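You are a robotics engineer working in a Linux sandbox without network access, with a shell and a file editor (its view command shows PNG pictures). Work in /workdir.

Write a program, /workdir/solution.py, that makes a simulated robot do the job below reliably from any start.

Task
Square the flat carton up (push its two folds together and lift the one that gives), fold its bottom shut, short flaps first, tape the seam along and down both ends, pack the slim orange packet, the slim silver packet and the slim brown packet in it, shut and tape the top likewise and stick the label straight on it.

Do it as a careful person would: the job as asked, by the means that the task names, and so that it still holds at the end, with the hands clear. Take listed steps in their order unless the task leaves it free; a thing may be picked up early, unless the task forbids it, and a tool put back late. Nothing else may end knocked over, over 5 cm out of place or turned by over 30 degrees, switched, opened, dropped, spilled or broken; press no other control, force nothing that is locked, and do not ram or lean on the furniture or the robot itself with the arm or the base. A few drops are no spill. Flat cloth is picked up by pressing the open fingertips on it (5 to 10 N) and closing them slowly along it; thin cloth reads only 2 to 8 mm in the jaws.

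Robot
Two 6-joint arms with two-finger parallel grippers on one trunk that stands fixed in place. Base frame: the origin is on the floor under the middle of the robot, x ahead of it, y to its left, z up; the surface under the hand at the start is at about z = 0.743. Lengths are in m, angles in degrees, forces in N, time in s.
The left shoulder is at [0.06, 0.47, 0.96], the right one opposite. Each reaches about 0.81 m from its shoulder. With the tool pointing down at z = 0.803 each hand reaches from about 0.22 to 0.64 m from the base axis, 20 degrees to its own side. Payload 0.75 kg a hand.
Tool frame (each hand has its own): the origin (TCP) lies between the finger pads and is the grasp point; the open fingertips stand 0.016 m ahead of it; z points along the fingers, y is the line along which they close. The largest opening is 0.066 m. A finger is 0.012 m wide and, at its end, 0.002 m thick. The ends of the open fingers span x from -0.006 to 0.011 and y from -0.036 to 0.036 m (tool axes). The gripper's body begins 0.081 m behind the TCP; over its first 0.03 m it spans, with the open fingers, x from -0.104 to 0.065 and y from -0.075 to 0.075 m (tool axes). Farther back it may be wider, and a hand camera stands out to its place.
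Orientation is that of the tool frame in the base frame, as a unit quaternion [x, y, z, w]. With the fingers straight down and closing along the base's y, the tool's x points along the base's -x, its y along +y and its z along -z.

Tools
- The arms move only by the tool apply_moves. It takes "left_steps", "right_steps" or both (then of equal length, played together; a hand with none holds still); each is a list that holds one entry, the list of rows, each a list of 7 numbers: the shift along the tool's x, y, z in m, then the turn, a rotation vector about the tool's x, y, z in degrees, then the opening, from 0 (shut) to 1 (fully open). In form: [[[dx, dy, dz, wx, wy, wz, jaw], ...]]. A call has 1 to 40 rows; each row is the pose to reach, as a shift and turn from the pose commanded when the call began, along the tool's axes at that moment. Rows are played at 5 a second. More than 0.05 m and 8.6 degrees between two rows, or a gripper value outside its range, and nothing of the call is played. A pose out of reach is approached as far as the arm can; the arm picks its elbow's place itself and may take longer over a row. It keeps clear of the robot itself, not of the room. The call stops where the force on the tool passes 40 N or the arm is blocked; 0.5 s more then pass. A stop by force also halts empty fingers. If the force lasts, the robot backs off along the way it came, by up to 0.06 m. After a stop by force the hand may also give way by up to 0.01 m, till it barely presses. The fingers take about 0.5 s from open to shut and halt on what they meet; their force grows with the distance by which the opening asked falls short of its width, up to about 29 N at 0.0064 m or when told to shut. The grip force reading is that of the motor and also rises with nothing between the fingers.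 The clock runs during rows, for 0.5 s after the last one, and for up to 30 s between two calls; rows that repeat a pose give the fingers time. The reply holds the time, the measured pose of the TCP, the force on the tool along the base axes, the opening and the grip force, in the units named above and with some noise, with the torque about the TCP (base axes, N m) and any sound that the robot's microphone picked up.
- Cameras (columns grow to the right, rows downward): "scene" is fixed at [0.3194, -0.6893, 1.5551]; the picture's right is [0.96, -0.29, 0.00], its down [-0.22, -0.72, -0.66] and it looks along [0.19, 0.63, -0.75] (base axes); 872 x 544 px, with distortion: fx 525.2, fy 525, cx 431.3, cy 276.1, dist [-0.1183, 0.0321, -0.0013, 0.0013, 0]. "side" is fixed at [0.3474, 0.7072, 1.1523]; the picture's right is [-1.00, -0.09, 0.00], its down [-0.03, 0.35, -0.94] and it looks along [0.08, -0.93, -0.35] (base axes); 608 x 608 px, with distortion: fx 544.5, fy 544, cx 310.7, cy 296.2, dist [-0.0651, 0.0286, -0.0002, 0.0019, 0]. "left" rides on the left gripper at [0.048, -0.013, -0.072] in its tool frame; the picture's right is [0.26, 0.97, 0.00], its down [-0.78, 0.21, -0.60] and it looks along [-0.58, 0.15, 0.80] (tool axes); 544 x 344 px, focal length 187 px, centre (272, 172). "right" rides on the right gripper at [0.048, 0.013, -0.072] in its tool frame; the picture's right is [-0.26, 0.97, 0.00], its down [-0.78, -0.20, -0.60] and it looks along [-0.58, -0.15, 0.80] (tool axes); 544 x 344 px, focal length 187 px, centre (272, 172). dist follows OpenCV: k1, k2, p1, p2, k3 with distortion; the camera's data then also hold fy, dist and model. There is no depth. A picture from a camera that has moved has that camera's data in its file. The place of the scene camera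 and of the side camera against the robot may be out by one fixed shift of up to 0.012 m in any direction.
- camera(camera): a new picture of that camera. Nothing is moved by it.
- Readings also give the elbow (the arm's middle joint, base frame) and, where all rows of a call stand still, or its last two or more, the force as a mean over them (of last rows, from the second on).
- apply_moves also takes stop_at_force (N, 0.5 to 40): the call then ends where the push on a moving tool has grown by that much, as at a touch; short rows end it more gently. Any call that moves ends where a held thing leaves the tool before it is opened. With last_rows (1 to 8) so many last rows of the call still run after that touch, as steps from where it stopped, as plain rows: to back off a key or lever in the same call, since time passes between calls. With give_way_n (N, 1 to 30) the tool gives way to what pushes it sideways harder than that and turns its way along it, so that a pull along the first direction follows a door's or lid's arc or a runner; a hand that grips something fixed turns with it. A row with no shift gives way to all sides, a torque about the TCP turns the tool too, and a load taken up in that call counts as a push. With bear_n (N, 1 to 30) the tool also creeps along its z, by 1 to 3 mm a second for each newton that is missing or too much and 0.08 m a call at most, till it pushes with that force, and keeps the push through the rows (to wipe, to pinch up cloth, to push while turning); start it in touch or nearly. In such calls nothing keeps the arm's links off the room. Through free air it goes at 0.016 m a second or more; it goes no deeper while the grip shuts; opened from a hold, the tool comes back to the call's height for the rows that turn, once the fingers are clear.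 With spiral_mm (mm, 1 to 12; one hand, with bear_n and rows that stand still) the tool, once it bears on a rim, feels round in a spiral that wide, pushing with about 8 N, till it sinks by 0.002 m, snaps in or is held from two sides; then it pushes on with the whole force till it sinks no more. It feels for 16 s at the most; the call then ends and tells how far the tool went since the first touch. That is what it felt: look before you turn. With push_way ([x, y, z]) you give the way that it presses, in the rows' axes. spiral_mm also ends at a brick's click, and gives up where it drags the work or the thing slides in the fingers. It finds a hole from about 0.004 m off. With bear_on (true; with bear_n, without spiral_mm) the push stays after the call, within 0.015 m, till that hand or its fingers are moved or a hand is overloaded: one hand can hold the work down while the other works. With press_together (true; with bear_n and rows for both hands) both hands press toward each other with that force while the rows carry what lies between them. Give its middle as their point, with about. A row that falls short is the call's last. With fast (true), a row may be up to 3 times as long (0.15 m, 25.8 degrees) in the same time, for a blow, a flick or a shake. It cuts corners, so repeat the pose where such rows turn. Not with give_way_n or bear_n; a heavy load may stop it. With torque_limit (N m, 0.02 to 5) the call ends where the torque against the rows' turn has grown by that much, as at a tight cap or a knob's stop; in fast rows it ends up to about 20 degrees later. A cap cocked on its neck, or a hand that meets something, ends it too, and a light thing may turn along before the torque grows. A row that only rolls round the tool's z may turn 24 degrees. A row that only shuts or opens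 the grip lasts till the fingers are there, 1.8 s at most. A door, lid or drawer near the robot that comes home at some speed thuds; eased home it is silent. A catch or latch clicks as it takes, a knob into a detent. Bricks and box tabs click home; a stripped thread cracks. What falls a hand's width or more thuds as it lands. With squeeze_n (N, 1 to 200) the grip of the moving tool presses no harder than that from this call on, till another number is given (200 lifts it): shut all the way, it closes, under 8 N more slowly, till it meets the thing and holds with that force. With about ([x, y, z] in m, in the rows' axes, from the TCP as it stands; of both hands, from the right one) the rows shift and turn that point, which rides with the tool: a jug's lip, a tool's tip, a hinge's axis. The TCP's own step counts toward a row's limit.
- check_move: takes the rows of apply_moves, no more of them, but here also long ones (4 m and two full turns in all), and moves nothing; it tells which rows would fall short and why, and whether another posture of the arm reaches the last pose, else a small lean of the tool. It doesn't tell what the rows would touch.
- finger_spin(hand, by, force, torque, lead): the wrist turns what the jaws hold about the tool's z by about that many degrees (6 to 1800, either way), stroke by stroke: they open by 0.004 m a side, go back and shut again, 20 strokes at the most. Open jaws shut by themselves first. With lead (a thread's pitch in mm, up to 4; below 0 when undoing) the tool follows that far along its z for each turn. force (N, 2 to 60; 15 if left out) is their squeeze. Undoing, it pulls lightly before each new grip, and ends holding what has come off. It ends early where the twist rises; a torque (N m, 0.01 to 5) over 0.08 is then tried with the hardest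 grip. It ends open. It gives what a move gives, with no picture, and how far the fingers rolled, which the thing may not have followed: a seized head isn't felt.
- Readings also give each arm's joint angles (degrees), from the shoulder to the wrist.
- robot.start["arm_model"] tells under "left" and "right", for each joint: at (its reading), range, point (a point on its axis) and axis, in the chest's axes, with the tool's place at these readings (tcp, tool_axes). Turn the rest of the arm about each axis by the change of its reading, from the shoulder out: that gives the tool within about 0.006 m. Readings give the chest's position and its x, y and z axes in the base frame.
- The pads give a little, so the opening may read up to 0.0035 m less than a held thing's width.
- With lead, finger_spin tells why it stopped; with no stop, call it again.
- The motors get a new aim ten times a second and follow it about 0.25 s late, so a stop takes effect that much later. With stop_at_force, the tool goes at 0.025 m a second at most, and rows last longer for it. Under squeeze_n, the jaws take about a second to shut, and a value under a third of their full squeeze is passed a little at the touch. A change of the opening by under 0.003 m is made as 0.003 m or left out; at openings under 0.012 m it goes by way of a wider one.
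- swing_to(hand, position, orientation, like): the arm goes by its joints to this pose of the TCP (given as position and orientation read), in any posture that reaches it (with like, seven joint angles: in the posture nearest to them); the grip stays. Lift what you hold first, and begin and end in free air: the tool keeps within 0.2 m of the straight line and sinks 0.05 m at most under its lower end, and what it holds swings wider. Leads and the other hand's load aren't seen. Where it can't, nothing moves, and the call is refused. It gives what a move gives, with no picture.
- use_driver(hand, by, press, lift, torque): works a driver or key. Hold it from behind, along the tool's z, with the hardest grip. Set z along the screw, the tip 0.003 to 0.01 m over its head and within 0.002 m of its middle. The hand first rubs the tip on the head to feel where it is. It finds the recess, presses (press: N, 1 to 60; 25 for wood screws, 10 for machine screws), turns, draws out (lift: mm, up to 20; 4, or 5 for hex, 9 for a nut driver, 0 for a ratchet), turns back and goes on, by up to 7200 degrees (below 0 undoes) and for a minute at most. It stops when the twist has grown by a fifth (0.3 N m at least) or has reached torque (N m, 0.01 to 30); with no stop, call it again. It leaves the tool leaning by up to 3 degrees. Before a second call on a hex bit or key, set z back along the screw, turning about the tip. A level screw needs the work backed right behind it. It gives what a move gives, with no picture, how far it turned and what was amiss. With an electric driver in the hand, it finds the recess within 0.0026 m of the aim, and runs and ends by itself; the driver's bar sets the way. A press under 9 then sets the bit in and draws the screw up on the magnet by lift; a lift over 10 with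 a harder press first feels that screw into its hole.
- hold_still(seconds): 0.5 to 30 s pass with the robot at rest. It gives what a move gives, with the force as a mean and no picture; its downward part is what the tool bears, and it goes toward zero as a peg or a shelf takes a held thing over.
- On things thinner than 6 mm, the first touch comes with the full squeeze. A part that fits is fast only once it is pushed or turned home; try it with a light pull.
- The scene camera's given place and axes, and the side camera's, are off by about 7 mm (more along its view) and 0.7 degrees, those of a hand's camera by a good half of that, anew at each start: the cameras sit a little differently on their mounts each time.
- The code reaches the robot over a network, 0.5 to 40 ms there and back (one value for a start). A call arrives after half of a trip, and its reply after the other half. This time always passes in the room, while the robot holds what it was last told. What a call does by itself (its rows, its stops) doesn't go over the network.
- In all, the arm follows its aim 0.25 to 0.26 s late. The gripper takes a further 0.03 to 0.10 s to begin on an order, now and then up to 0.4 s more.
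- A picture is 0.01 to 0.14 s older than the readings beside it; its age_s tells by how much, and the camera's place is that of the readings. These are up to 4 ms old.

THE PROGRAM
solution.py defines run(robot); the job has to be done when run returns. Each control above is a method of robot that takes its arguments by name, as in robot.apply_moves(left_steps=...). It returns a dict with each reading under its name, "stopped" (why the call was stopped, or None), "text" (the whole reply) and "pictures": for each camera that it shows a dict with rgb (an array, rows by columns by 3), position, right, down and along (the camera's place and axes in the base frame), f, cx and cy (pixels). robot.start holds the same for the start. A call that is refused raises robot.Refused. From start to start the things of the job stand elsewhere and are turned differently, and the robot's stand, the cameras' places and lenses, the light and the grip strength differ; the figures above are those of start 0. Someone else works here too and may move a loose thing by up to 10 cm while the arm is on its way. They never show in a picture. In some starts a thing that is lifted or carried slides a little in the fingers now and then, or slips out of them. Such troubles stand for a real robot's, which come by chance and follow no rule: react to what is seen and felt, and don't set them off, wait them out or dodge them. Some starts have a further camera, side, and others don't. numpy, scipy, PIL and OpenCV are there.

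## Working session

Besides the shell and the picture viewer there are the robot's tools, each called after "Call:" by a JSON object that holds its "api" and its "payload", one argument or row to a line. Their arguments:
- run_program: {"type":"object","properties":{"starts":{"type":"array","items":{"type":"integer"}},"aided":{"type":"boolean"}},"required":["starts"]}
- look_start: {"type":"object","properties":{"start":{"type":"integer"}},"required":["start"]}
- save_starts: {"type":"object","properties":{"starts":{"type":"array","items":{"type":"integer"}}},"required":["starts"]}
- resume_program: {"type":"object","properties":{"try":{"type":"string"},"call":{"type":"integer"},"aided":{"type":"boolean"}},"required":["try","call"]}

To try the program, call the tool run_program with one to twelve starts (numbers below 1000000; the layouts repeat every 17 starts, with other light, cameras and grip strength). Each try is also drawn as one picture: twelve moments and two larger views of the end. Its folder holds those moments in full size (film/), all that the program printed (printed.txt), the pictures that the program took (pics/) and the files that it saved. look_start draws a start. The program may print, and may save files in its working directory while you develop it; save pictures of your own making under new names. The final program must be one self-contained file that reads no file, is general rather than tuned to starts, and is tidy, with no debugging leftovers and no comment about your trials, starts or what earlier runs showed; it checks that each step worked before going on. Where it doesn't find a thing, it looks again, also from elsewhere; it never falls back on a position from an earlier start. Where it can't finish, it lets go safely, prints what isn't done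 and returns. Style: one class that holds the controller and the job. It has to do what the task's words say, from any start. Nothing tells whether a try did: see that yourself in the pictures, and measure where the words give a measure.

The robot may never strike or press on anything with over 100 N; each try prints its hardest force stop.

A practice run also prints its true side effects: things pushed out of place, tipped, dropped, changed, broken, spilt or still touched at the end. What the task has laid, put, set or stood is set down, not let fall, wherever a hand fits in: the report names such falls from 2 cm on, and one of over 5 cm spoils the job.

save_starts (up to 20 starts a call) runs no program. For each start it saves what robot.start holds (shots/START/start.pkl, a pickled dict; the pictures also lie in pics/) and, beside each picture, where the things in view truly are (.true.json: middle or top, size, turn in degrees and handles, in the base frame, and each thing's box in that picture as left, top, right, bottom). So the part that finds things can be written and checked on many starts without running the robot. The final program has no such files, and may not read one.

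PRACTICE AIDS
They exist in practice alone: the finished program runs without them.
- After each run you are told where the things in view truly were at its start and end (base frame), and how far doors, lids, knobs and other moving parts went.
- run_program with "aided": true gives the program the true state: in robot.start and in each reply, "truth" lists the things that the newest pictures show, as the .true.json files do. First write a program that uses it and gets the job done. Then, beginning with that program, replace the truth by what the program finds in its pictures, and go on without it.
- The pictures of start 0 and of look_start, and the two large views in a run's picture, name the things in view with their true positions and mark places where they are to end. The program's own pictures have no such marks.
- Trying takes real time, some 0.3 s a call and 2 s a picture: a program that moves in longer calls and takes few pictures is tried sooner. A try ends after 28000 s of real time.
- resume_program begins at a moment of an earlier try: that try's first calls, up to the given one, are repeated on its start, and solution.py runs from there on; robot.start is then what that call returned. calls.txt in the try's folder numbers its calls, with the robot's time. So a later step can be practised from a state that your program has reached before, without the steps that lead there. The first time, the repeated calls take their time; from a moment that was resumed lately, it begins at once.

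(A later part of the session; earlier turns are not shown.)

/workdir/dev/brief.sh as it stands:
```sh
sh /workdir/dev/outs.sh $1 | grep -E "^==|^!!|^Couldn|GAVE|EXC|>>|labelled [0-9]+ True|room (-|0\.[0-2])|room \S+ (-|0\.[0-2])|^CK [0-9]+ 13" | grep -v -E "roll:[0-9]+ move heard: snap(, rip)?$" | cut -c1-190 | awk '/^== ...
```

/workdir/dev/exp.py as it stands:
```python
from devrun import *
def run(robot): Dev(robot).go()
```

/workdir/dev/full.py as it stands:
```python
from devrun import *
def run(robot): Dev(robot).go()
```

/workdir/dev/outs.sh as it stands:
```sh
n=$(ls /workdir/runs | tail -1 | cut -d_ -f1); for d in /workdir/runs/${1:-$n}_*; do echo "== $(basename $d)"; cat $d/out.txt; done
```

Call:
{"api": "run_program", "payload": {
  "starts": [1003,1015],
  "aided": true
}}

```text
start 1003: the program ran to its end; ended at 1224 s after 762 calls; force stops 0; side effects: none; picture: runs/086_start1003/film.png
truly, at the start (base frame, m): slim orange packet middle [0.389, 0.081, 0.749], turned -105.0 degrees; flat carton inside top [0.447, -0.13, 0.826], turned -95.0 degrees; slim silver packet middle [0.479, 0.113, 0.749], turned -95.0 degrees; slim brown packet middle [0.564, 0.106, 0.749], turned -97.0 degrees; label middle [0.655, 0.112, 0.812], turned -95.0 degrees; flat carton left bottom flap middle [0.405, -0.091, 0.746], turned to 0.0 degrees (shut 90.0, open 0.0); flat carton front bottom flap middle [0.398, -0.125, 0.739], turned to 0.0 degrees (shut 90.0, open 0.0); flat carton back bottom flap middle [0.383, -0.295, 0.749], turned to 0.0 degrees (shut 90.0, open 0.0); flat carton left wall middle [0.495, -0.099, 0.746], turned to 2.0 degrees (shut 90.0, open 0.0); flat carton right bottom flap middle [0.383, -0.33, 0.742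], turned to -0.0 degrees (shut 90.0, open 0.0); flat carton back wall middle [0.476, -0.303, 0.749], turned to 178.0 degrees (shut 90.0, open 0.0); flat carton right wall middle [0.473, -0.338, 0.742], turned to 2.0 degrees (shut 90.0, open 0.0); flat carton left top flap middle [0.584, -0.107, 0.746], turned to 0.0 degrees (shut 90.0, open 0.0); flat carton front top flap middle [0.585, -0.142, 0.739], turned to 0.0 degrees (shut 90.0, open 0.0); flat carton back top flap middle [0.57, -0.312, 0.749], turned to 0.0 degrees (shut 90.0, open 0.0); label feeder middle [0.68, 0.11, 0.775], turned -95.0 degrees
truly, at the end (base frame, m): flat carton middle [0.45, -0.016, 0.79], turned -25.0 degrees; slim orange packet middle [0.464, -0.055, 0.756], turned -24.0 degrees; slim silver packet middle [0.393, -0.149, 0.756], turned -25.0 degrees; slim brown packet middle [0.401, -0.089, 0.756], turned -24.0 degrees; label middle [0.376, -0.12, 0.842], turned -115.0 degrees; flat carton back wall middle [0.379, -0.174, 0.79], turned to 91.2 degrees (shut 90.0, open 0.0); flat carton back top flap middle [0.397, -0.135, 0.84], turned to 90.2 degrees (shut 90.0, open 0.0); flat carton left top flap middle [0.344, -0.061, 0.837], turned to 89.9 degrees (shut 90.0, open 0.0); flat carton front top flap middle [0.432, -0.055, 0.84], turned to 89.9 degrees (shut 90.0, open 0.0); flat carton left wall middle [0.304, -0.043, 0.79], turned to 88.8 degrees (shut 90.0, open 0.0); flat carton right top flap middle [0.485, -0.129, 0.837], turned to 89.9 degrees (shut 90.0, open 0.0); red tape gun middle [0.467, -0.562, 0.766], turned 7.0 degrees; flat carton back bottom flap middle [0.397, -0.135, 0.739], turned to 90.0 degrees (shut 90.0, open 0.0); flat carton left bottom flap middle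 [0.344, -0.061, 0.743], turned to 89.7 degrees (shut 90.0, open 0.0); flat carton right wall middle [0.525, -0.147, 0.79], turned to 88.8 degrees (shut 90.0, open 0.0); flat carton right bottom flap middle [0.485, -0.129, 0.743], turned to 89.7 degrees (shut 90.0, open 0.0)
truly, parts that move: flat carton left bottom flap turns from 90 (shut) to 0 (open) degrees: 0 at the start, 0 to 148.4 on the way, 89.7 at the end; flat carton front bottom flap turns from 90 (shut) to 0 (open) degrees: 0 at the start, -0.1 to 90.3 on the way, 90.1 at the end; flat carton back bottom flap turns from 90 (shut) to 0 (open) degrees: 0 at the start, -0.8 to 90.3 on the way, 90 at the end; flat carton left wall turns from 90 (shut) to 0 (open) degrees: 2 at the start, 2 to 135 on the way, 88.8 at the end; flat carton right bottom flap turns from 90 (shut) to 0 (open) degrees: -0 at the start, -0.1 to 148.5 on the way, 89.7 at the end; flat carton back wall turns from 90 (shut) to 0 (open) degrees: 178 at the start, 45 to 178 on the way, 91.2 at the end; flat carton right wall turns from 90 (shut) to 0 (open) degrees: 2 at the start, 2 to 135 on the way, 88.8 at the end; flat carton left top flap turns from 90 (shut) to 0 (open) degrees: 0 at the start, 0 to 142.9 on the way, 89.9 at the end

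start 1015: the program ran to its end; ended at 1178 s after 744 calls; force stops 0; side effects: none; picture: runs/086_start1015/film.png
truly, at the start (base frame, m): slim orange packet middle [0.266, 0.249, 0.753], turned -81.0 degrees; flat carton inside top [0.301, -0.021, 0.83], turned -61.0 degrees; slim silver packet middle [0.345, 0.26, 0.753], turned -82.0 degrees; slim brown packet middle [0.44, 0.254, 0.753], turned -92.0 degrees; label middle [0.539, 0.266, 0.817], turned -93.0 degrees; flat carton left wall middle [0.323, 0.032, 0.751], turned to 2.0 degrees (shut 90.0, open 0.0); flat carton left bottom flap middle [0.244, -0.012, 0.751], turned to 0.0 degrees (shut 90.0, open 0.0); flat carton front bottom flap middle [0.258, -0.045, 0.744], turned to 0.0 degrees (shut 90.0, open 0.0); flat carton left top flap middle [0.401, 0.076, 0.751], turned to 0.0 degrees (shut 90.0, open 0.0); flat carton front top flap middle [0.422, 0.047, 0.744], turned to 0.0 degrees (shut 90.0, open 0.0); flat carton back wall middle [0.423, -0.147, 0.754], turned to 178.0 degrees (shut 90.0, open 0.0); flat carton back bottom flap middle [0.341, -0.193, 0.754], turned to 0.0 degrees (shut 90.0, open 0.0); label feeder middle [0.565, 0.265, 0.779], turned -93.0 degrees; flat carton back top flap middle [0.505, -0.101, 0.754], turned to 0.0 degrees (shut 90.0, open 0.0); flat carton right wall middle [0.44, -0.178, 0.747], turned to 2.0 degrees (shut 90.0, open 0.0); flat carton right bottom flap middle [0.361, -0.222, 0.747], turned to -0.0 degrees (shut 90.0, open 0.0)
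truly, at the end (base frame, m): flat carton middle [0.444, -0.007, 0.794], turned -26.0 degrees; slim orange packet middle [0.436, -0.036, 0.761], turned 154.0 degrees; flat carton inside top [0.406, -0.085, 0.75], turned -26.0 degrees; slim silver packet middle [0.376, -0.135, 0.761], turned -26.0 degrees; slim brown packet middle [0.435, -0.099, 0.76], turned 155.0 degrees; label middle [0.369, -0.11, 0.847], turned -116.0 degrees; flat carton back top flap middle [0.387, -0.125, 0.845], turned to 90.2 degrees (shut 90.0, open 0.0); flat carton back wall middle [0.368, -0.164, 0.794], turned to 90.3 degrees (shut 90.0, open 0.0); flat carton left top flap middle [0.335, -0.051, 0.841], turned to 89.9 degrees (shut 90.0, open 0.0); flat carton front top flap middle [0.425, -0.046, 0.845], turned to 90.2 degrees (shut 90.0, open 0.0); flat carton left wall middle [0.296, -0.032, 0.794], turned to 89.7 degrees (shut 90.0, open 0.0); flat carton right top flap middle [0.477, -0.12, 0.841], turned to 89.9 degrees (shut 90.0, open 0.0); label feeder middle [0.565, 0.265, 0.779], turned -93.0 degrees; flat carton right wall middle [0.516, -0.139, 0.794], turned to 89.7 degrees (shut 90.0, open 0.0); flat carton back bottom flap middle [0.387, -0.125, 0.744], turned to 90.0 degrees (shut 90.0, open 0.0); flat carton left bottom flap middle [0.335, -0.051, 0.747], turned to 89.7 degrees (shut 90.0, open 0.0)
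truly, parts that move: flat carton left wall turns from 90 (shut) to 0 (open) degrees: 2 at the start, 2 to 135 on the way, 89.7 at the end; flat carton left bottom flap turns from 90 (shut) to 0 (open) degrees: 0 at the start, 0 to 158.7 on the way, 89.7 at the end; flat carton front bottom flap turns from 90 (shut) to 0 (open) degrees: 0 at the start, 0 to 90.4 on the way, 90 at the end; flat carton left top flap turns from 90 (shut) to 0 (open) degrees: 0 at the start, 0 to 142.7 on the way, 89.9 at the end; flat carton front top flap turns from 90 (shut) to 0 (open) degrees: 0 at the start, 0 to 90.3 on the way, 90.2 at the end; flat carton back wall turns from 90 (shut) to 0 (open) degrees: 178 at the start, 45 to 178 on the way, 90.3 at the end; flat carton back bottom flap turns from 90 (shut) to 0 (open) degrees: 0 at the start, -1.1 to 90.4 on the way, 90 at the end; flat carton back top flap turns from 90 (shut) to 0 (open) degrees: 0 at the start, 0 to 90.3 on the way, 90.2 at the end
```

```bash
cd /workdir/dev; cp full.py exp.py; ls ../runs | tail -2; sh brief.sh 085; grep -h -A4 "> centre_flat" ../runs/085*/out.txt | cut -c1-100
```

```text
086_start1003
086_start1015
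== 085_*cat: '/workdir/runs/085_*/out.txt': No such file or directory
grep: ../runs/085*/out.txt: No such file or directory
```

```bash
cd /workdir/dev; ls; wc -l sol.py; cat stub.py; cat exp.py; sh brief.sh 086; grep -h -A4 "> centre_flat" ../runs/086*/out.txt | cut -c1-200
```

```text
L
__pycache__
brief.sh
bu.py
cal.pkl
cal2.py
cal3.py
cal4.py
camfits.pkl
cm.py
col.py
core.py
core2.py
crop.py
dbx.py
devrun.py
drop.py
dry.py
dsum.sh
e1.py
ed.py
exp.py
exp_full.py
exp_tape2.py
fit_cam.py
fit_cam2.py
fit_cam3.py
fit_cam4.py
fit_k.py
fit_servo.py
full.py
gm.py
gs.py
gs2.py
gs3.py
gs4.py
gu.py
ib.py
ib2.py
last.sh
lay.py
log.txt
mc.py
montage.py
off.py
ou.py
outs.sh
park.py
pd.py
pd2.py
pd3.py
pd4.py
pd5.py
pd6.py
pdry.sh
pk.py
pk2.py
py
redrop.py
res.py
scan14.py
scan14b.py
scanl.py
scanm.py
sf.py
show.py
show2.py
sol.py
sol_039.py
sol_045.py
sol_050.py
sol_055.py
sol_063.py
sol_066.py
sol_069.py
sol_071.py
sol_072.py
sol_080.py
sol_082.py
sol_used.py
stands.py
stub.py
t1.py
t2.py
t3.py
t4.py
t5.py
tools.py
top.py
tp.py
tr.py
tt.py
1581 sol.py
import sys, traceback
def run(robot):
    sys.path.insert(0,'/workdir/dev')
    src=open('/workdir/dev/exp.py').read()
    open('exp_used.py','w').write(src)
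    g={}
    out=sys.stdout; sys.stdout=open('out.txt','w',buffering=1)
    try:
        exec(compile(src,'exp.py','exec'),g)
        g['run'](robot)
    except Exception:
        print('EXC',[f'{f.name}:{f.lineno}' for f in traceback.extract_tb(sys.exc_info()[2])][2:],traceback.format_exc().splitlines()[-1][:200]); print(traceback.format_exc()[-80:],file=out)
    sys.stdout=out
from devrun import *
def run(robot): Dev(robot).go()
== 086_start1003
  > centre_flat [20, 10] r@857 q5 room 1.0 0.0
  > pack brown 0 [(0.03, 190, 24), (0, 0, 20)] l@1330 obst room -0.9 1.0
CK 673 13:seal t 1093.0 c 0.455,-0.015,0.790 y-26 t90 w89 b90,90,90,90 t90,90,90,90
  labelled 762 True score 0.63 true -23,-39,52 0
== 086_start1015
CK 657 13:seal t 1046.3 c 0.447,-0.002,0.794 y-25 t90 w90 b90,90,90,90 t90,90,90,90
  labelled 744 True score 0.59 true -22,-39,52 0
  > centre_flat [20, 10] r@857 q5 room 1.0 0.0
  lying 90 err 7,2,-1 0.2 skew 2 score 0.62
  lying 99 err 6,3,-1 0.6 skew 2 score 0.79
c 0.431,-0.129,0.739 y-89 t0 w2 b0,-0,-0,0 t0,-0,0,0
  > open_up [10, 10] room 1.0 1.0
--
  > centre_flat [10, 10] room 1.0 1.0
  lying 91 err 3,0,1 0.2 skew 2 score 0.52
  lying 100 err 2,0,1 0.3 skew 2 score 0.78
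c 0.426,0.001,0.744 y-88 t0 w2 b0,-0,0,0 t0,-0,-0,0
  > open_up [10, 10] room 1.0 1.0
```

```bash
cd /workdir/dev; cp sol.py sol_086.py; sed -n 1,420p sol.py
```

```text
"""Set up a flat carton, tape its bottom, pack it, tape its top and label it.

Lengths are in m, angles in degrees, forces in N; poses are 4 x 4 matrices in the base frame.
"""
import copy
import itertools

import cv2
import numpy as np
from scipy.optimize import least_squares
from scipy.spatial.transform import Rotation

HANDS = ("left", "right")
SIDE = {"left": 1, "right": -1}
X, Y, Z = np.eye(3)

# The arms: link lengths, joint limits, and how their soft joints yield.
UPPER_ARM, FOREARM, HAND_LENGTH, ELBOW_CROOK = 0.3059, 0.300, 0.1998, 11.23
JOINT_MIN = np.array([-174, -103, 24, -174, 4, -174])
JOINT_MAX = np.array([174, 69.5, 177, 174, 125, 174])
JOINT_SPARE = np.array([3, 3, 14, 20, 11, 10])
JOINT_SENSE = {"left": np.array([-1, 1, 1, -1, 1, -1]), "right": np.ones(6)}
SHOULDER = {hand: np.array([0.06, 0.47 * SIDE[hand], 0.96]) for hand in HANDS}
FRICTION_LAG = np.array([0.2, 0.68, 0.47, 0.24, 0.18, 0.35])
YIELD_PER_NM = np.array([0.68, 0.28, 0.38, 0.72, 0.15, 4.5])
SAG_PER_LEVER = np.array([[0, 0, 0, 0], [3.3, 1.7, 1.0, 0.2], [0, 1.7, 0.7, 0],
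                          [0, 0, 2.5, 1.3], [0, 0, 1.6, 0.6], [0, 0, 0, -0.8]])
FINGERTIP = np.array([0.003, 0, 0.016])
OPENING = 0.066
HAND_BODY = np.array([*itertools.product((-0.03, 0.03), (-0.075, -0.03, 0.03, 0.075), (-0.081, -0.11)),
                      *itertools.product((-0.11, -0.07, 0.066), (-0.021, 0.021), (-0.09, -0.125)),
                      *itertools.product((-0.035, 0.035), (-0.035, 0.035), (-0.16, -0.23)),
                      *((0, side * y, z) for side in (-1, 1) for y, z in ((0.055, -0.02), (0.073, -0.05)))])

# The carton, from its middle: outer half length and width, flap hinge, shut face, end of the open flaps.
HALF_LENGTH, HALF_WIDTH, HINGE, TAPED, RIM = 0.123, 0.088, 0.051, 0.053, 0.136
BOARD_TINT = np.array([0.23, 0.33])
GLARE = {"orange": 0.4, "brown": 0.2, "silver": 0.8, "white": 1, "pale": 0.5}
ON_THE_LEVEL = (30, 30, 0, 0, 0, 10)
LEANS = (10, 15, 5, 20, 0, -10, -20, 25, 30, 35, 40, 45)
FLAP_GRIPS = tuple(itertools.product((15, 0, 30, -15, -30), (0, 180), (0, -0.05)))
SIDE_GRIPS = tuple(itertools.product((12, 17, 22), (10, 20, 30, 40), (0, 25, -25)))
GUN_GRIPS = tuple(itertools.product((0, -0.065), (0, 20, -20), (0, 15, 30, -15, -30, 50), (180, 0)))
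PACKET_GRIPS = tuple(itertools.product((0, 0.015, 0.03), (0, 180, 170, 190), (20, 24, 28)))
LABEL_GRIPS = tuple(itertools.product((0, -10, 10, -20, 20, -30, 30, -40), (20, 25, 30)))
LOOKOUTS = {"left": ((0.3, 0.23, 0), (0.36, 0.35, 0.03), (0.44, 0.24, 0.08)),
            "right": ((0.4, -0.3, 0.04), (0.36, -0.5, 0.05), (0.46, -0.45, 0.09))}
NEARBY = np.arange(-0.13, 0.131, 0.01)


# ---------------------------------------------------------------- geometry

def sin(angle):
    return np.sin(np.radians(angle))


def cos(angle):
    return np.cos(np.radians(angle))


def unit(vectors):
    vectors = np.asarray(vectors, float)
    return vectors / (np.linalg.norm(vectors, axis=-1, keepdims=True) + 1e-12)


def pose(position=(0, 0, 0), axes=np.eye(3)):
    result = np.eye(4)
    result[:3, :3], result[:3, 3] = axes[:3, :3], position
    return result


def shift(x=0.0, y=0.0, z=0.0):
    return pose((x, y, z))


def turn(axis, angle=1.0):
    return pose(axes=cv2.Rodrigues(np.radians(angle) * np.asarray(axis, float))[0])


def nudge(six):
    """A small displacement given as a shift in mm and a rotation vector in degrees."""
    return pose(six[:3] / 1000, turn(six[3:]))


def inverse(frame):
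    return pose(-frame[:3, :3].T @ frame[:3, 3], frame[:3, :3].T)


def at(frame, points):
    return np.asarray(points, float) @ frame[:3, :3].T + frame[:3, 3]


def aim(z_way, x_way):
    """The orientation with its z along z_way and its x as near to x_way as can be."""
    z_way = unit(z_way)
    y_way = unit(np.cross(z_way, x_way))
    return pose(axes=np.stack([np.cross(y_way, z_way), y_way, z_way], axis=1))


def heading(frame):
    return np.degrees(np.arctan2(frame[1, 0], frame[0, 0]))


def rotation_vector(frame):
    return Rotation.from_matrix(frame[:3, :3]).as_rotvec(degrees=True)


def gap(first, second):
    """Distance and angle between two poses."""
    step = inverse(first) @ second
    return np.linalg.norm(step[:3, 3]), np.linalg.norm(rotation_vector(step))


def blend(first, second, share):
    axes = first @ turn(rotation_vector(inverse(first) @ second), share)
    return pose(first[:3, 3] * (1 - share) + second[:3, 3] * share, axes)


def block(xs, ys, zs):
    return np.array(list(itertools.product(xs, ys, zs)), float)


def tip_at(frame, point, axes, finger=0):
    """The tool pose that puts the fingertips (or one open finger, +1 or -1) at a frame's point."""
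    return frame @ pose(point, axes) @ pose(-FINGERTIP - finger * OPENING / 2 * Y)


# ---------------------------------------------------------------- kinematics

def arm_chain(hand, joints):
    """Tool pose, and a point and the axis of each joint."""
    q = joints * JOINT_SENSE[hand]
    waist = turn(Z, q[0])
    elbow = SHOULDER[hand] + UPPER_ARM * (waist @ turn(Y, q[1] + ELBOW_CROOK))[:3, 2]
    forearm = waist @ turn(Y, q[1] + q[2]) @ turn(Z, q[3])
    wrist = elbow + FOREARM * forearm[:3, 2]
    tool = pose(wrist, forearm @ turn(Y, q[4]) @ turn(Z, q[5])) @ shift(z=HAND_LENGTH)
    points = np.array([SHOULDER[hand]] * 2 + [elbow] + [wrist] * 3)
    axes = np.array([Z, waist[:3, 1], waist[:3, 1], forearm[:3, 2], forearm[:3, 1], tool[:3, 2]])
    return tool, points, axes * JOINT_SENSE[hand][:, None]


def tool_pose(hand, joints):
    return arm_chain(hand, joints)[0]


def arm_joints(hand, tool):
    """Joint angles for a tool pose, limits aside; None beyond the arm's length."""
    wrist = tool[:3, 3] - HAND_LENGTH * tool[:3, 2] - SHOULDER[hand]
    span = np.linalg.norm(wrist)
    if not 0.05 < span < UPPER_ARM + FOREARM - 0.002:
        return None
    inner = np.degrees(np.arccos((UPPER_ARM**2 + FOREARM**2 - span**2) / (2 * UPPER_ARM * FOREARM)))
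    rise = np.degrees(np.arccos((UPPER_ARM**2 + span**2 - FOREARM**2) / (2 * UPPER_ARM * span)))
    waist = np.degrees(np.arctan2(wrist[1], wrist[0]))
    shoulder = np.degrees(np.arccos(wrist[2] / span)) - rise - ELBOW_CROOK
    elbow = 180 - inner + ELBOW_CROOK
    rest = inverse(turn(Z, waist) @ turn(Y, shoulder + elbow)) @ tool
    hand_angles = np.degrees([np.arctan2(rest[1, 2], rest[0, 2]), np.arccos(np.clip(rest[2, 2], -1, 1)),
                              np.arctan2(rest[2, 1], -rest[2, 0])])
    return np.array([waist, shoulder, elbow, *hand_angles]) * JOINT_SENSE[hand]


def arm_balls(hand, joints, opening):
    """Balls (x, y, z, radius) that enclose an arm."""
    tool, points, _ = arm_chain(hand, joints)
    rods = [(points[0] - 0.12 * Z, 0.09, points[0], 0.07), (points[0], 0.07, points[2], 0.08),
            (points[2], 0.06, points[3], 0.05), (points[3], 0.06, at(tool, -0.11 * Z), 0.05),
            (at(tool, (0, -0.06, -0.095)), 0.035, at(tool, (0, 0.06, -0.095)), 0.035),
            (at(tool, (-0.085, 0, -0.115)), 0.045, at(tool, (0.05, 0, -0.105)), 0.03)]
    rods += [(at(tool, FINGERTIP + side * opening / 2 * Y), 0.012,
              at(tool, (0, side * (opening / 2 + 0.025), -0.06)), 0.038) for side in (-1, 1)]
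    return np.vstack([np.linspace([*a, r_a], [*b, r_b], 10) for a, r_a, b, r_b in rods])


# ---------------------------------------------------------------- pictures

def project(view, eye, points):
    """Pixel places of points; those behind the camera land far outside the picture."""
    local = at(inverse(eye), points)
    depth = np.maximum(local[..., 2], 1e-3)
    x, y = local[..., 0] / depth, local[..., 1] / depth
    k1, k2, p1, p2, k3 = view["dist"]
    r2 = np.minimum(x * x + y * y, 2.0)
    gain = 1 + r2 * (k1 + r2 * (k2 + r2 * k3))
    bent = [x * gain + 2 * p1 * x * y + p2 * (r2 + 2 * x * x), y * gain + 2 * p2 * x * y + p1 * (r2 + 2 * y * y)]
    return np.stack(bent, axis=-1) * view["focus"] + view["centre"] + 1e5 * (local[..., 2:] < 1e-3)


def sample(image, pixels):
    """Bilinear values at a two-dimensional array of pixel places; 0 outside."""
    return cv2.remap(image, np.clip(pixels - 0.5, -9, 9999).astype(np.float32), None, cv2.INTER_LINEAR)


def outline(corners, eye, spacing=0.008):
    """Points along the silhouette of a convex body seen from eye, with their edges' and outward ways."""
    rays = corners - eye
    toward = np.clip(eye, corners.min(axis=0), corners.max(axis=0)) - eye + 1e-6
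    flat = rays @ aim(toward, (0.3, 0.5, 0.8))[:3, :3]
    ring = corners[cv2.convexHull((flat[:, :2] / flat[:, 2:]).astype(np.float32), returnPoints=False)[:, 0]]
    points, along = [], []
    for start, end in zip(ring, np.roll(ring, 1, axis=0)):
        count = max(1, int(np.linalg.norm(end - start) / spacing))
        points += [start + (end - start) * (k + 0.5) / count for k in range(count)]
        along += [unit(end - start)] * count
    points, along = np.array(points), np.array(along)
    out = unit(np.cross(along, points - eye))
    return points, along, out * np.sign(np.sum(out * (points - corners.mean(axis=0)), axis=1))[:, None]


def filled(mask):
    """A mask with each of its patches grown to its convex hull, over any highlight within."""
    result = np.zeros(mask.shape, np.uint8)
    for contour in cv2.findContours(mask.astype(np.uint8), cv2.RETR_EXTERNAL, cv2.CHAIN_APPROX_SIMPLE)[0]:
        cv2.fillConvexPoly(result, cv2.convexHull(contour), 1)
    return result > 0


def colour_map(view, colour):
    """+1 where a picture shows that colour, -1 where it shows another, 0 where the robot hides it."""
    if colour not in view:
        red, yellow, light = view["tint"][..., 0], view["tint"][..., 1], view["rgb"][..., 0]
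        foil, warmth = (red > 0.33 + yellow / 5) & (yellow > 0.35 * red), red + yellow - view["table tint"]
        bright = light > min(232, 1.22 * view["table light"])
        tests = {
            "board": lambda: (yellow > 0.22) & (red > 0.12) & (red < np.minimum(yellow + 0.03, 0.35 + yellow / 4)),
            "tape": lambda: (red < 0.58) & np.where(bright, yellow > red + 0.24, (yellow > 0.56) & (red > 0.3)),
            "red": lambda: (red > np.where(bright, 0.25, 0.45)) & (yellow < 0.3 * red),
            "orange": lambda: filled(foil & ((yellow > np.minimum(red + 0.1, 0.8)) | (light > view["table light"]))),
            "brown": lambda: foil & (yellow < np.minimum(red + 0.1, 0.8)),
            "silver": lambda: (warmth > 0.035) & (warmth < 0.2) & (light > 60) & ~view["robot"],
            "white": lambda: (warmth > 0.035) & (warmth < 0.25) & (light > 130),
            "pale": lambda: (warmth < 0.42) & ~view["robot"],
        }
        glare = bright & ((warmth < 0.2) | (light > 232))
        view[colour] = np.select([tests[colour](), glare, view["robot"]], np.float32([1, GLARE.get(colour, -1), 0]),
                                 np.float32(-1))
    return view[colour]


def likeness(view, eye, shape, frame, shifts, margin):
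    """For each shift of a frame: how well, up to 1, a shape's colours end at its silhouette."""
    scores = []
    for corners, colour in shape:
        points, _, out = outline(corners, at(inverse(frame), eye[:3, 3]), 0.006 + margin)
        inside, outside = (sample(colour_map(view, colour), project(view, eye, shifts[:, None] + ring))
                           for ring in at(frame, [points - margin * out, points + margin * out]))
        scores.append(inside - np.maximum(outside, 0))
    return np.maximum(np.hstack(scores).mean(axis=1), -0.1)


def edge_matches(view, eye, shape, frame, reach):
    """Pair silhouette points of a shape with the colour edges found within reach of them.

    Gives the points in the shape's frame, the edges' pixels, and their outward normals.
    """
    found = []
    for corners, colour in shape:
        points, along, out = outline(corners, at(inverse(frame), eye[:3, 3]))
        pixels, ahead, beside = (project(view, eye, at(frame, points + 0.001 * way)) for way in (0, along, out))
        normals = unit((ahead - pixels)[:, ::-1] * (1, -1))
        scale = np.sum((beside - pixels) * normals, axis=1) * 1000
        normals *= np.sign(scale)[:, None]
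        limit = np.clip(reach * np.abs(scale), 2.5, 50)[:, None]
        steps = np.arange(-np.ceil(limit.max()) - 4, np.ceil(limit.max()) + 4.1, 0.5)
        probes = pixels[:, None] + steps[:, None] * normals[:, None]
        member, rgb = sample(colour_map(view, colour), probes), sample(view["rgb"], probes)
        contrast = np.linalg.norm(rgb[:, 6:-10] - rgb[:, 10:-6], axis=2)
        border = (member[:, 4:-12] > 0) & (member[:, 13:-3] < -0.5) & (member[:, 16:] < -0.5)
        steps = steps[8:-8]
        score = contrast * border * (np.abs(steps) < limit) * (1 - 0.4 * np.abs(steps) / limit)
        best = np.clip(score.argmax(axis=1), 1, len(steps) - 2)
        rows = np.arange(len(best))
        before, peak, after = (contrast[rows, best + k] for k in (-1, 0, 1))
        offset = steps[best] + 0.25 * np.clip((after - before) / np.maximum(2 * peak - before - after, 1e-3), -1, 1)
        good = score[rows, best] > 8
        found.append((points[good], (pixels + offset[:, None] * normals)[good], normals[good]))
    return [np.vstack(column) for column in zip(*found)]


def misfit(view, eye, frame, matches):
    points, pixels, normals = matches
    return np.sum((project(view, eye, at(frame, points)) - pixels) * normals, axis=1)


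# ---------------------------------------------------------------- shapes: lists of (convex body, colour)

TABLE_TOP = block(np.arange(0.34, 0.7, 0.02), np.arange(-0.2, 0.3, 0.02), (0.74,))

# The flat carton's frame lies under the middle of its lowest long wall, x toward the fold that gives.
FLAT_SHEET = [(block((-0.118, 0.288), (-RIM, RIM), (0.01,)), "board")]
FLAT_FLAPS = [(np.array([(x, side * y, z) for x, z in ends for y in (0.06, rim)]), "board") for side in (-1, 1)
              for ends, rim in ((((-0.117, 0.0065), (0.04, 0.0114)), 0.1333),
                                (((0.06, 0.0125), (0.287, 0.0125)), 0.1363))]


def lying_tube(skew):
    """The carton on its side, its end walls at this angle to the table."""
    lean, height = 0.173 * cos(skew), 0.003 + 0.173 * sin(skew)
    ends = np.array([-HALF_LENGTH, HALF_LENGTH])
    return [(np.vstack([block(ends, (-RIM, RIM), (0,)), block(ends + lean, (-RIM, RIM), (height,))]), "board")]


def standing_box(below, flaps_up):
    """The carton on end, with all four upper flaps standing, only the two long ones, or none."""
    ends = (-HALF_LENGTH, HALF_LENGTH)
    shape = [(block(ends, (-HALF_WIDTH, HALF_WIDTH), (-below, RIM if flaps_up == 4 else HINGE)), "board")]
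    if flaps_up == 2:
        shape += [(block(ends, (side * HALF_WIDTH,), (HINGE, RIM)), "board") for side in (-1, 1)]
    return shape


def disc(x, y, radius, zs):
    return np.array([(x + radius * cos(angle), y + radius * sin(angle), z) for angle in range(0, 360, 10) for z in zs])


# The tape gun's frame lies where the fingers take its handle, x toward its nose, z up while it lies on the table.
# Its first two parts, the handle and the hub, show in any light; upside down, a plate hides most of the hub.
# After a fall it may also stand on the rim of its roll, propped by its nose or by the heel of its handle.
HUB = disc(0.094, 0.027, 0.038, (0.031,))
GUN = [(block((-0.094, 0.035), (-0.0095, 0.0095), (-0.009, 0.021)), "red"), (HUB, "red"),
       (disc(0.094, 0.027, 0.054, (-0.018, 0.03)), "tape")]
GUN_UPSIDE_DOWN = [(block((-0.094, 0.018), (-0.0095, 0.0095), (-0.009, 0.021)), "red"),
                   (HUB[HUB[:, 1] > 0.039] * (1, -1, 1), "red")]
GUN_ON_EDGE = [[(at(shift(0, -0.006, z) @ turn(Y, pitch) @ turn(X, -90), body), colour) for body, colour in GUN]
               for z, pitch in ((0.107, 35), (0.021, -22))]
GUN_HEIGHT, GUN_SAG = 0.023, 50
ROLLER = np.array([0.1995, -0.0325, 0.006])

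# A packet's frame lies under its middle, the label's in its middle with the free end toward -x.
PACKET = np.vstack([block((-0.063, 0.063), (-0.025, 0.025), (0.0115,)),
                    block((-0.054, 0.054), (-0.021, 0.021), (0.002, 0.021))])
LABEL = block((-0.057, 0.057), (-0.038, 0.038), (0,))
LABEL_HEIGHT = 0.075
LABEL_PLACE = shift(-0.025, -0.04, TAPED)


class CartonPacker:
    """The controller for the two soft arms and the cameras, and the job that they do."""

    def __init__(self, robot):
        self.robot = robot
        self.reading = robot.start
        self.fixed_cameras = [name for name in robot.start["pictures"] if name not in HANDS]
        self.zero_error = {hand: np.zeros(6) for hand in HANDS}
        self.mount_error = {name: np.zeros(6) for name in (*HANDS, *self.fixed_cameras)}
        self.cast = {name: np.array([-0.03, 0.01]) for name in self.mount_error}
        self.jaw = {hand: 1.0 for hand in HANDS}
        self.ordered, self.target, self.trend, self.trim, self.push, self.pushing = {}, {}, {}, {}, {}, {}
        self.take_over()
        self.obstacles = {hand + " shoulder": (pose(SHOULDER[hand]), np.array([0.08, 0.08, 0.13])) for hand in HANDS}
        self.obstacles["stand"] = (shift(z=0.415), np.array([0.18, 0.65, 0.415]))
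        self.room = None        # while a step is rehearsed: the least room that each arm has had
        self.tries = 0          # how often the present step has failed
        self.way_back = {}      # for a hand that has lifted something: the poses by which it is set down again
        self.table = 0.74       # height of the table
        self.flat = None        # frame of the carton while it lies
        self.skew = 2.0         # angle of its walls while it lies
        self.box = None         # frame of the carton's middle once it stands, x along the seam
        self.flaps_up = 4       # how many of its upper flaps stand
        self.spot = None        # where both hands can work on the box
        self.clearing = None    # where there is room to turn it over
        self.gun = None         # where the tape gun lies
        self.gun_shape = GUN    # how it looks, by the face that is up
        self.gun_home = None    # where it lay at first
        self.gun_ready = None   # where the arm can lift it level
        self.hold = None        # the right tool in the gun's frame, while it holds the gun
        self.packet = None      # where the packet lies that is being packed
        self.label = None       # where the label lies on its feeder

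    # ------------------------------------------------------------ moving

    def call(self, control, **arguments):
        reply = self.reading if self.room else getattr(self.robot, control)(**arguments)
        if "left_position" in reply:
            self.reading = reply
        return reply

    def joints(self, hand):
        return np.delete(self.reading[hand + "_joint angles"], 2)

    def width(self, hand):
        return self.reading[hand + "_gripper_width"]

    def tool(self, hand):
        """Where a tool truly is."""
        return self.goal(hand) if self.room else tool_pose(hand, self.joints(hand) + self.zero_error[hand])

    def tip(self, hand, finger=0):
        return at(self.tool(hand), FINGERTIP + finger * OPENING / 2 * Y)

    def goal(self, hand):
        return tool_pose(hand, self.target[hand])

    def lag(self):
        """How far the two hands together are held back from their goals."""
        return sum(gap(self.tool(hand), self.goal(hand))[0] for hand in HANDS)

    def take_over(self):
        """Go on from where the arms stand, as at the start and after a stop."""
        for hand in HANDS:
            self.ordered[hand] = pose(self.reading[hand + "_position"],
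                                      Rotation.from_quat(self.reading[hand + "_orientation"]).as_matrix())
        self.relax()

    def relax(self):
        """Drop the goals and pushes, and take the present postures for the goals."""
        for hand in HANDS:
            self.target[hand] = self.joints(hand) + self.zero_error[hand]
            self.trend[hand], self.trim[hand] = np.zeros(6), np.zeros(6)
            self.push[hand], self.pushing[hand] = np.zeros(3), np.zeros(3)

    def anchor(self):
        """Tell the robot the hands' poses outright, so that the rows count from poses that are known."""
        for hand in HANDS:
            tool = self.order(hand, self.target[hand])
            self.call("swing_to", hand=hand, position=tool[:3, 3].tolist(), like=self.reading[hand + "_joint angles"],
                      orientation=Rotation.from_matrix(tool[:3, :3]).as_quat().tolist())
            self.ordered[hand] = tool
```

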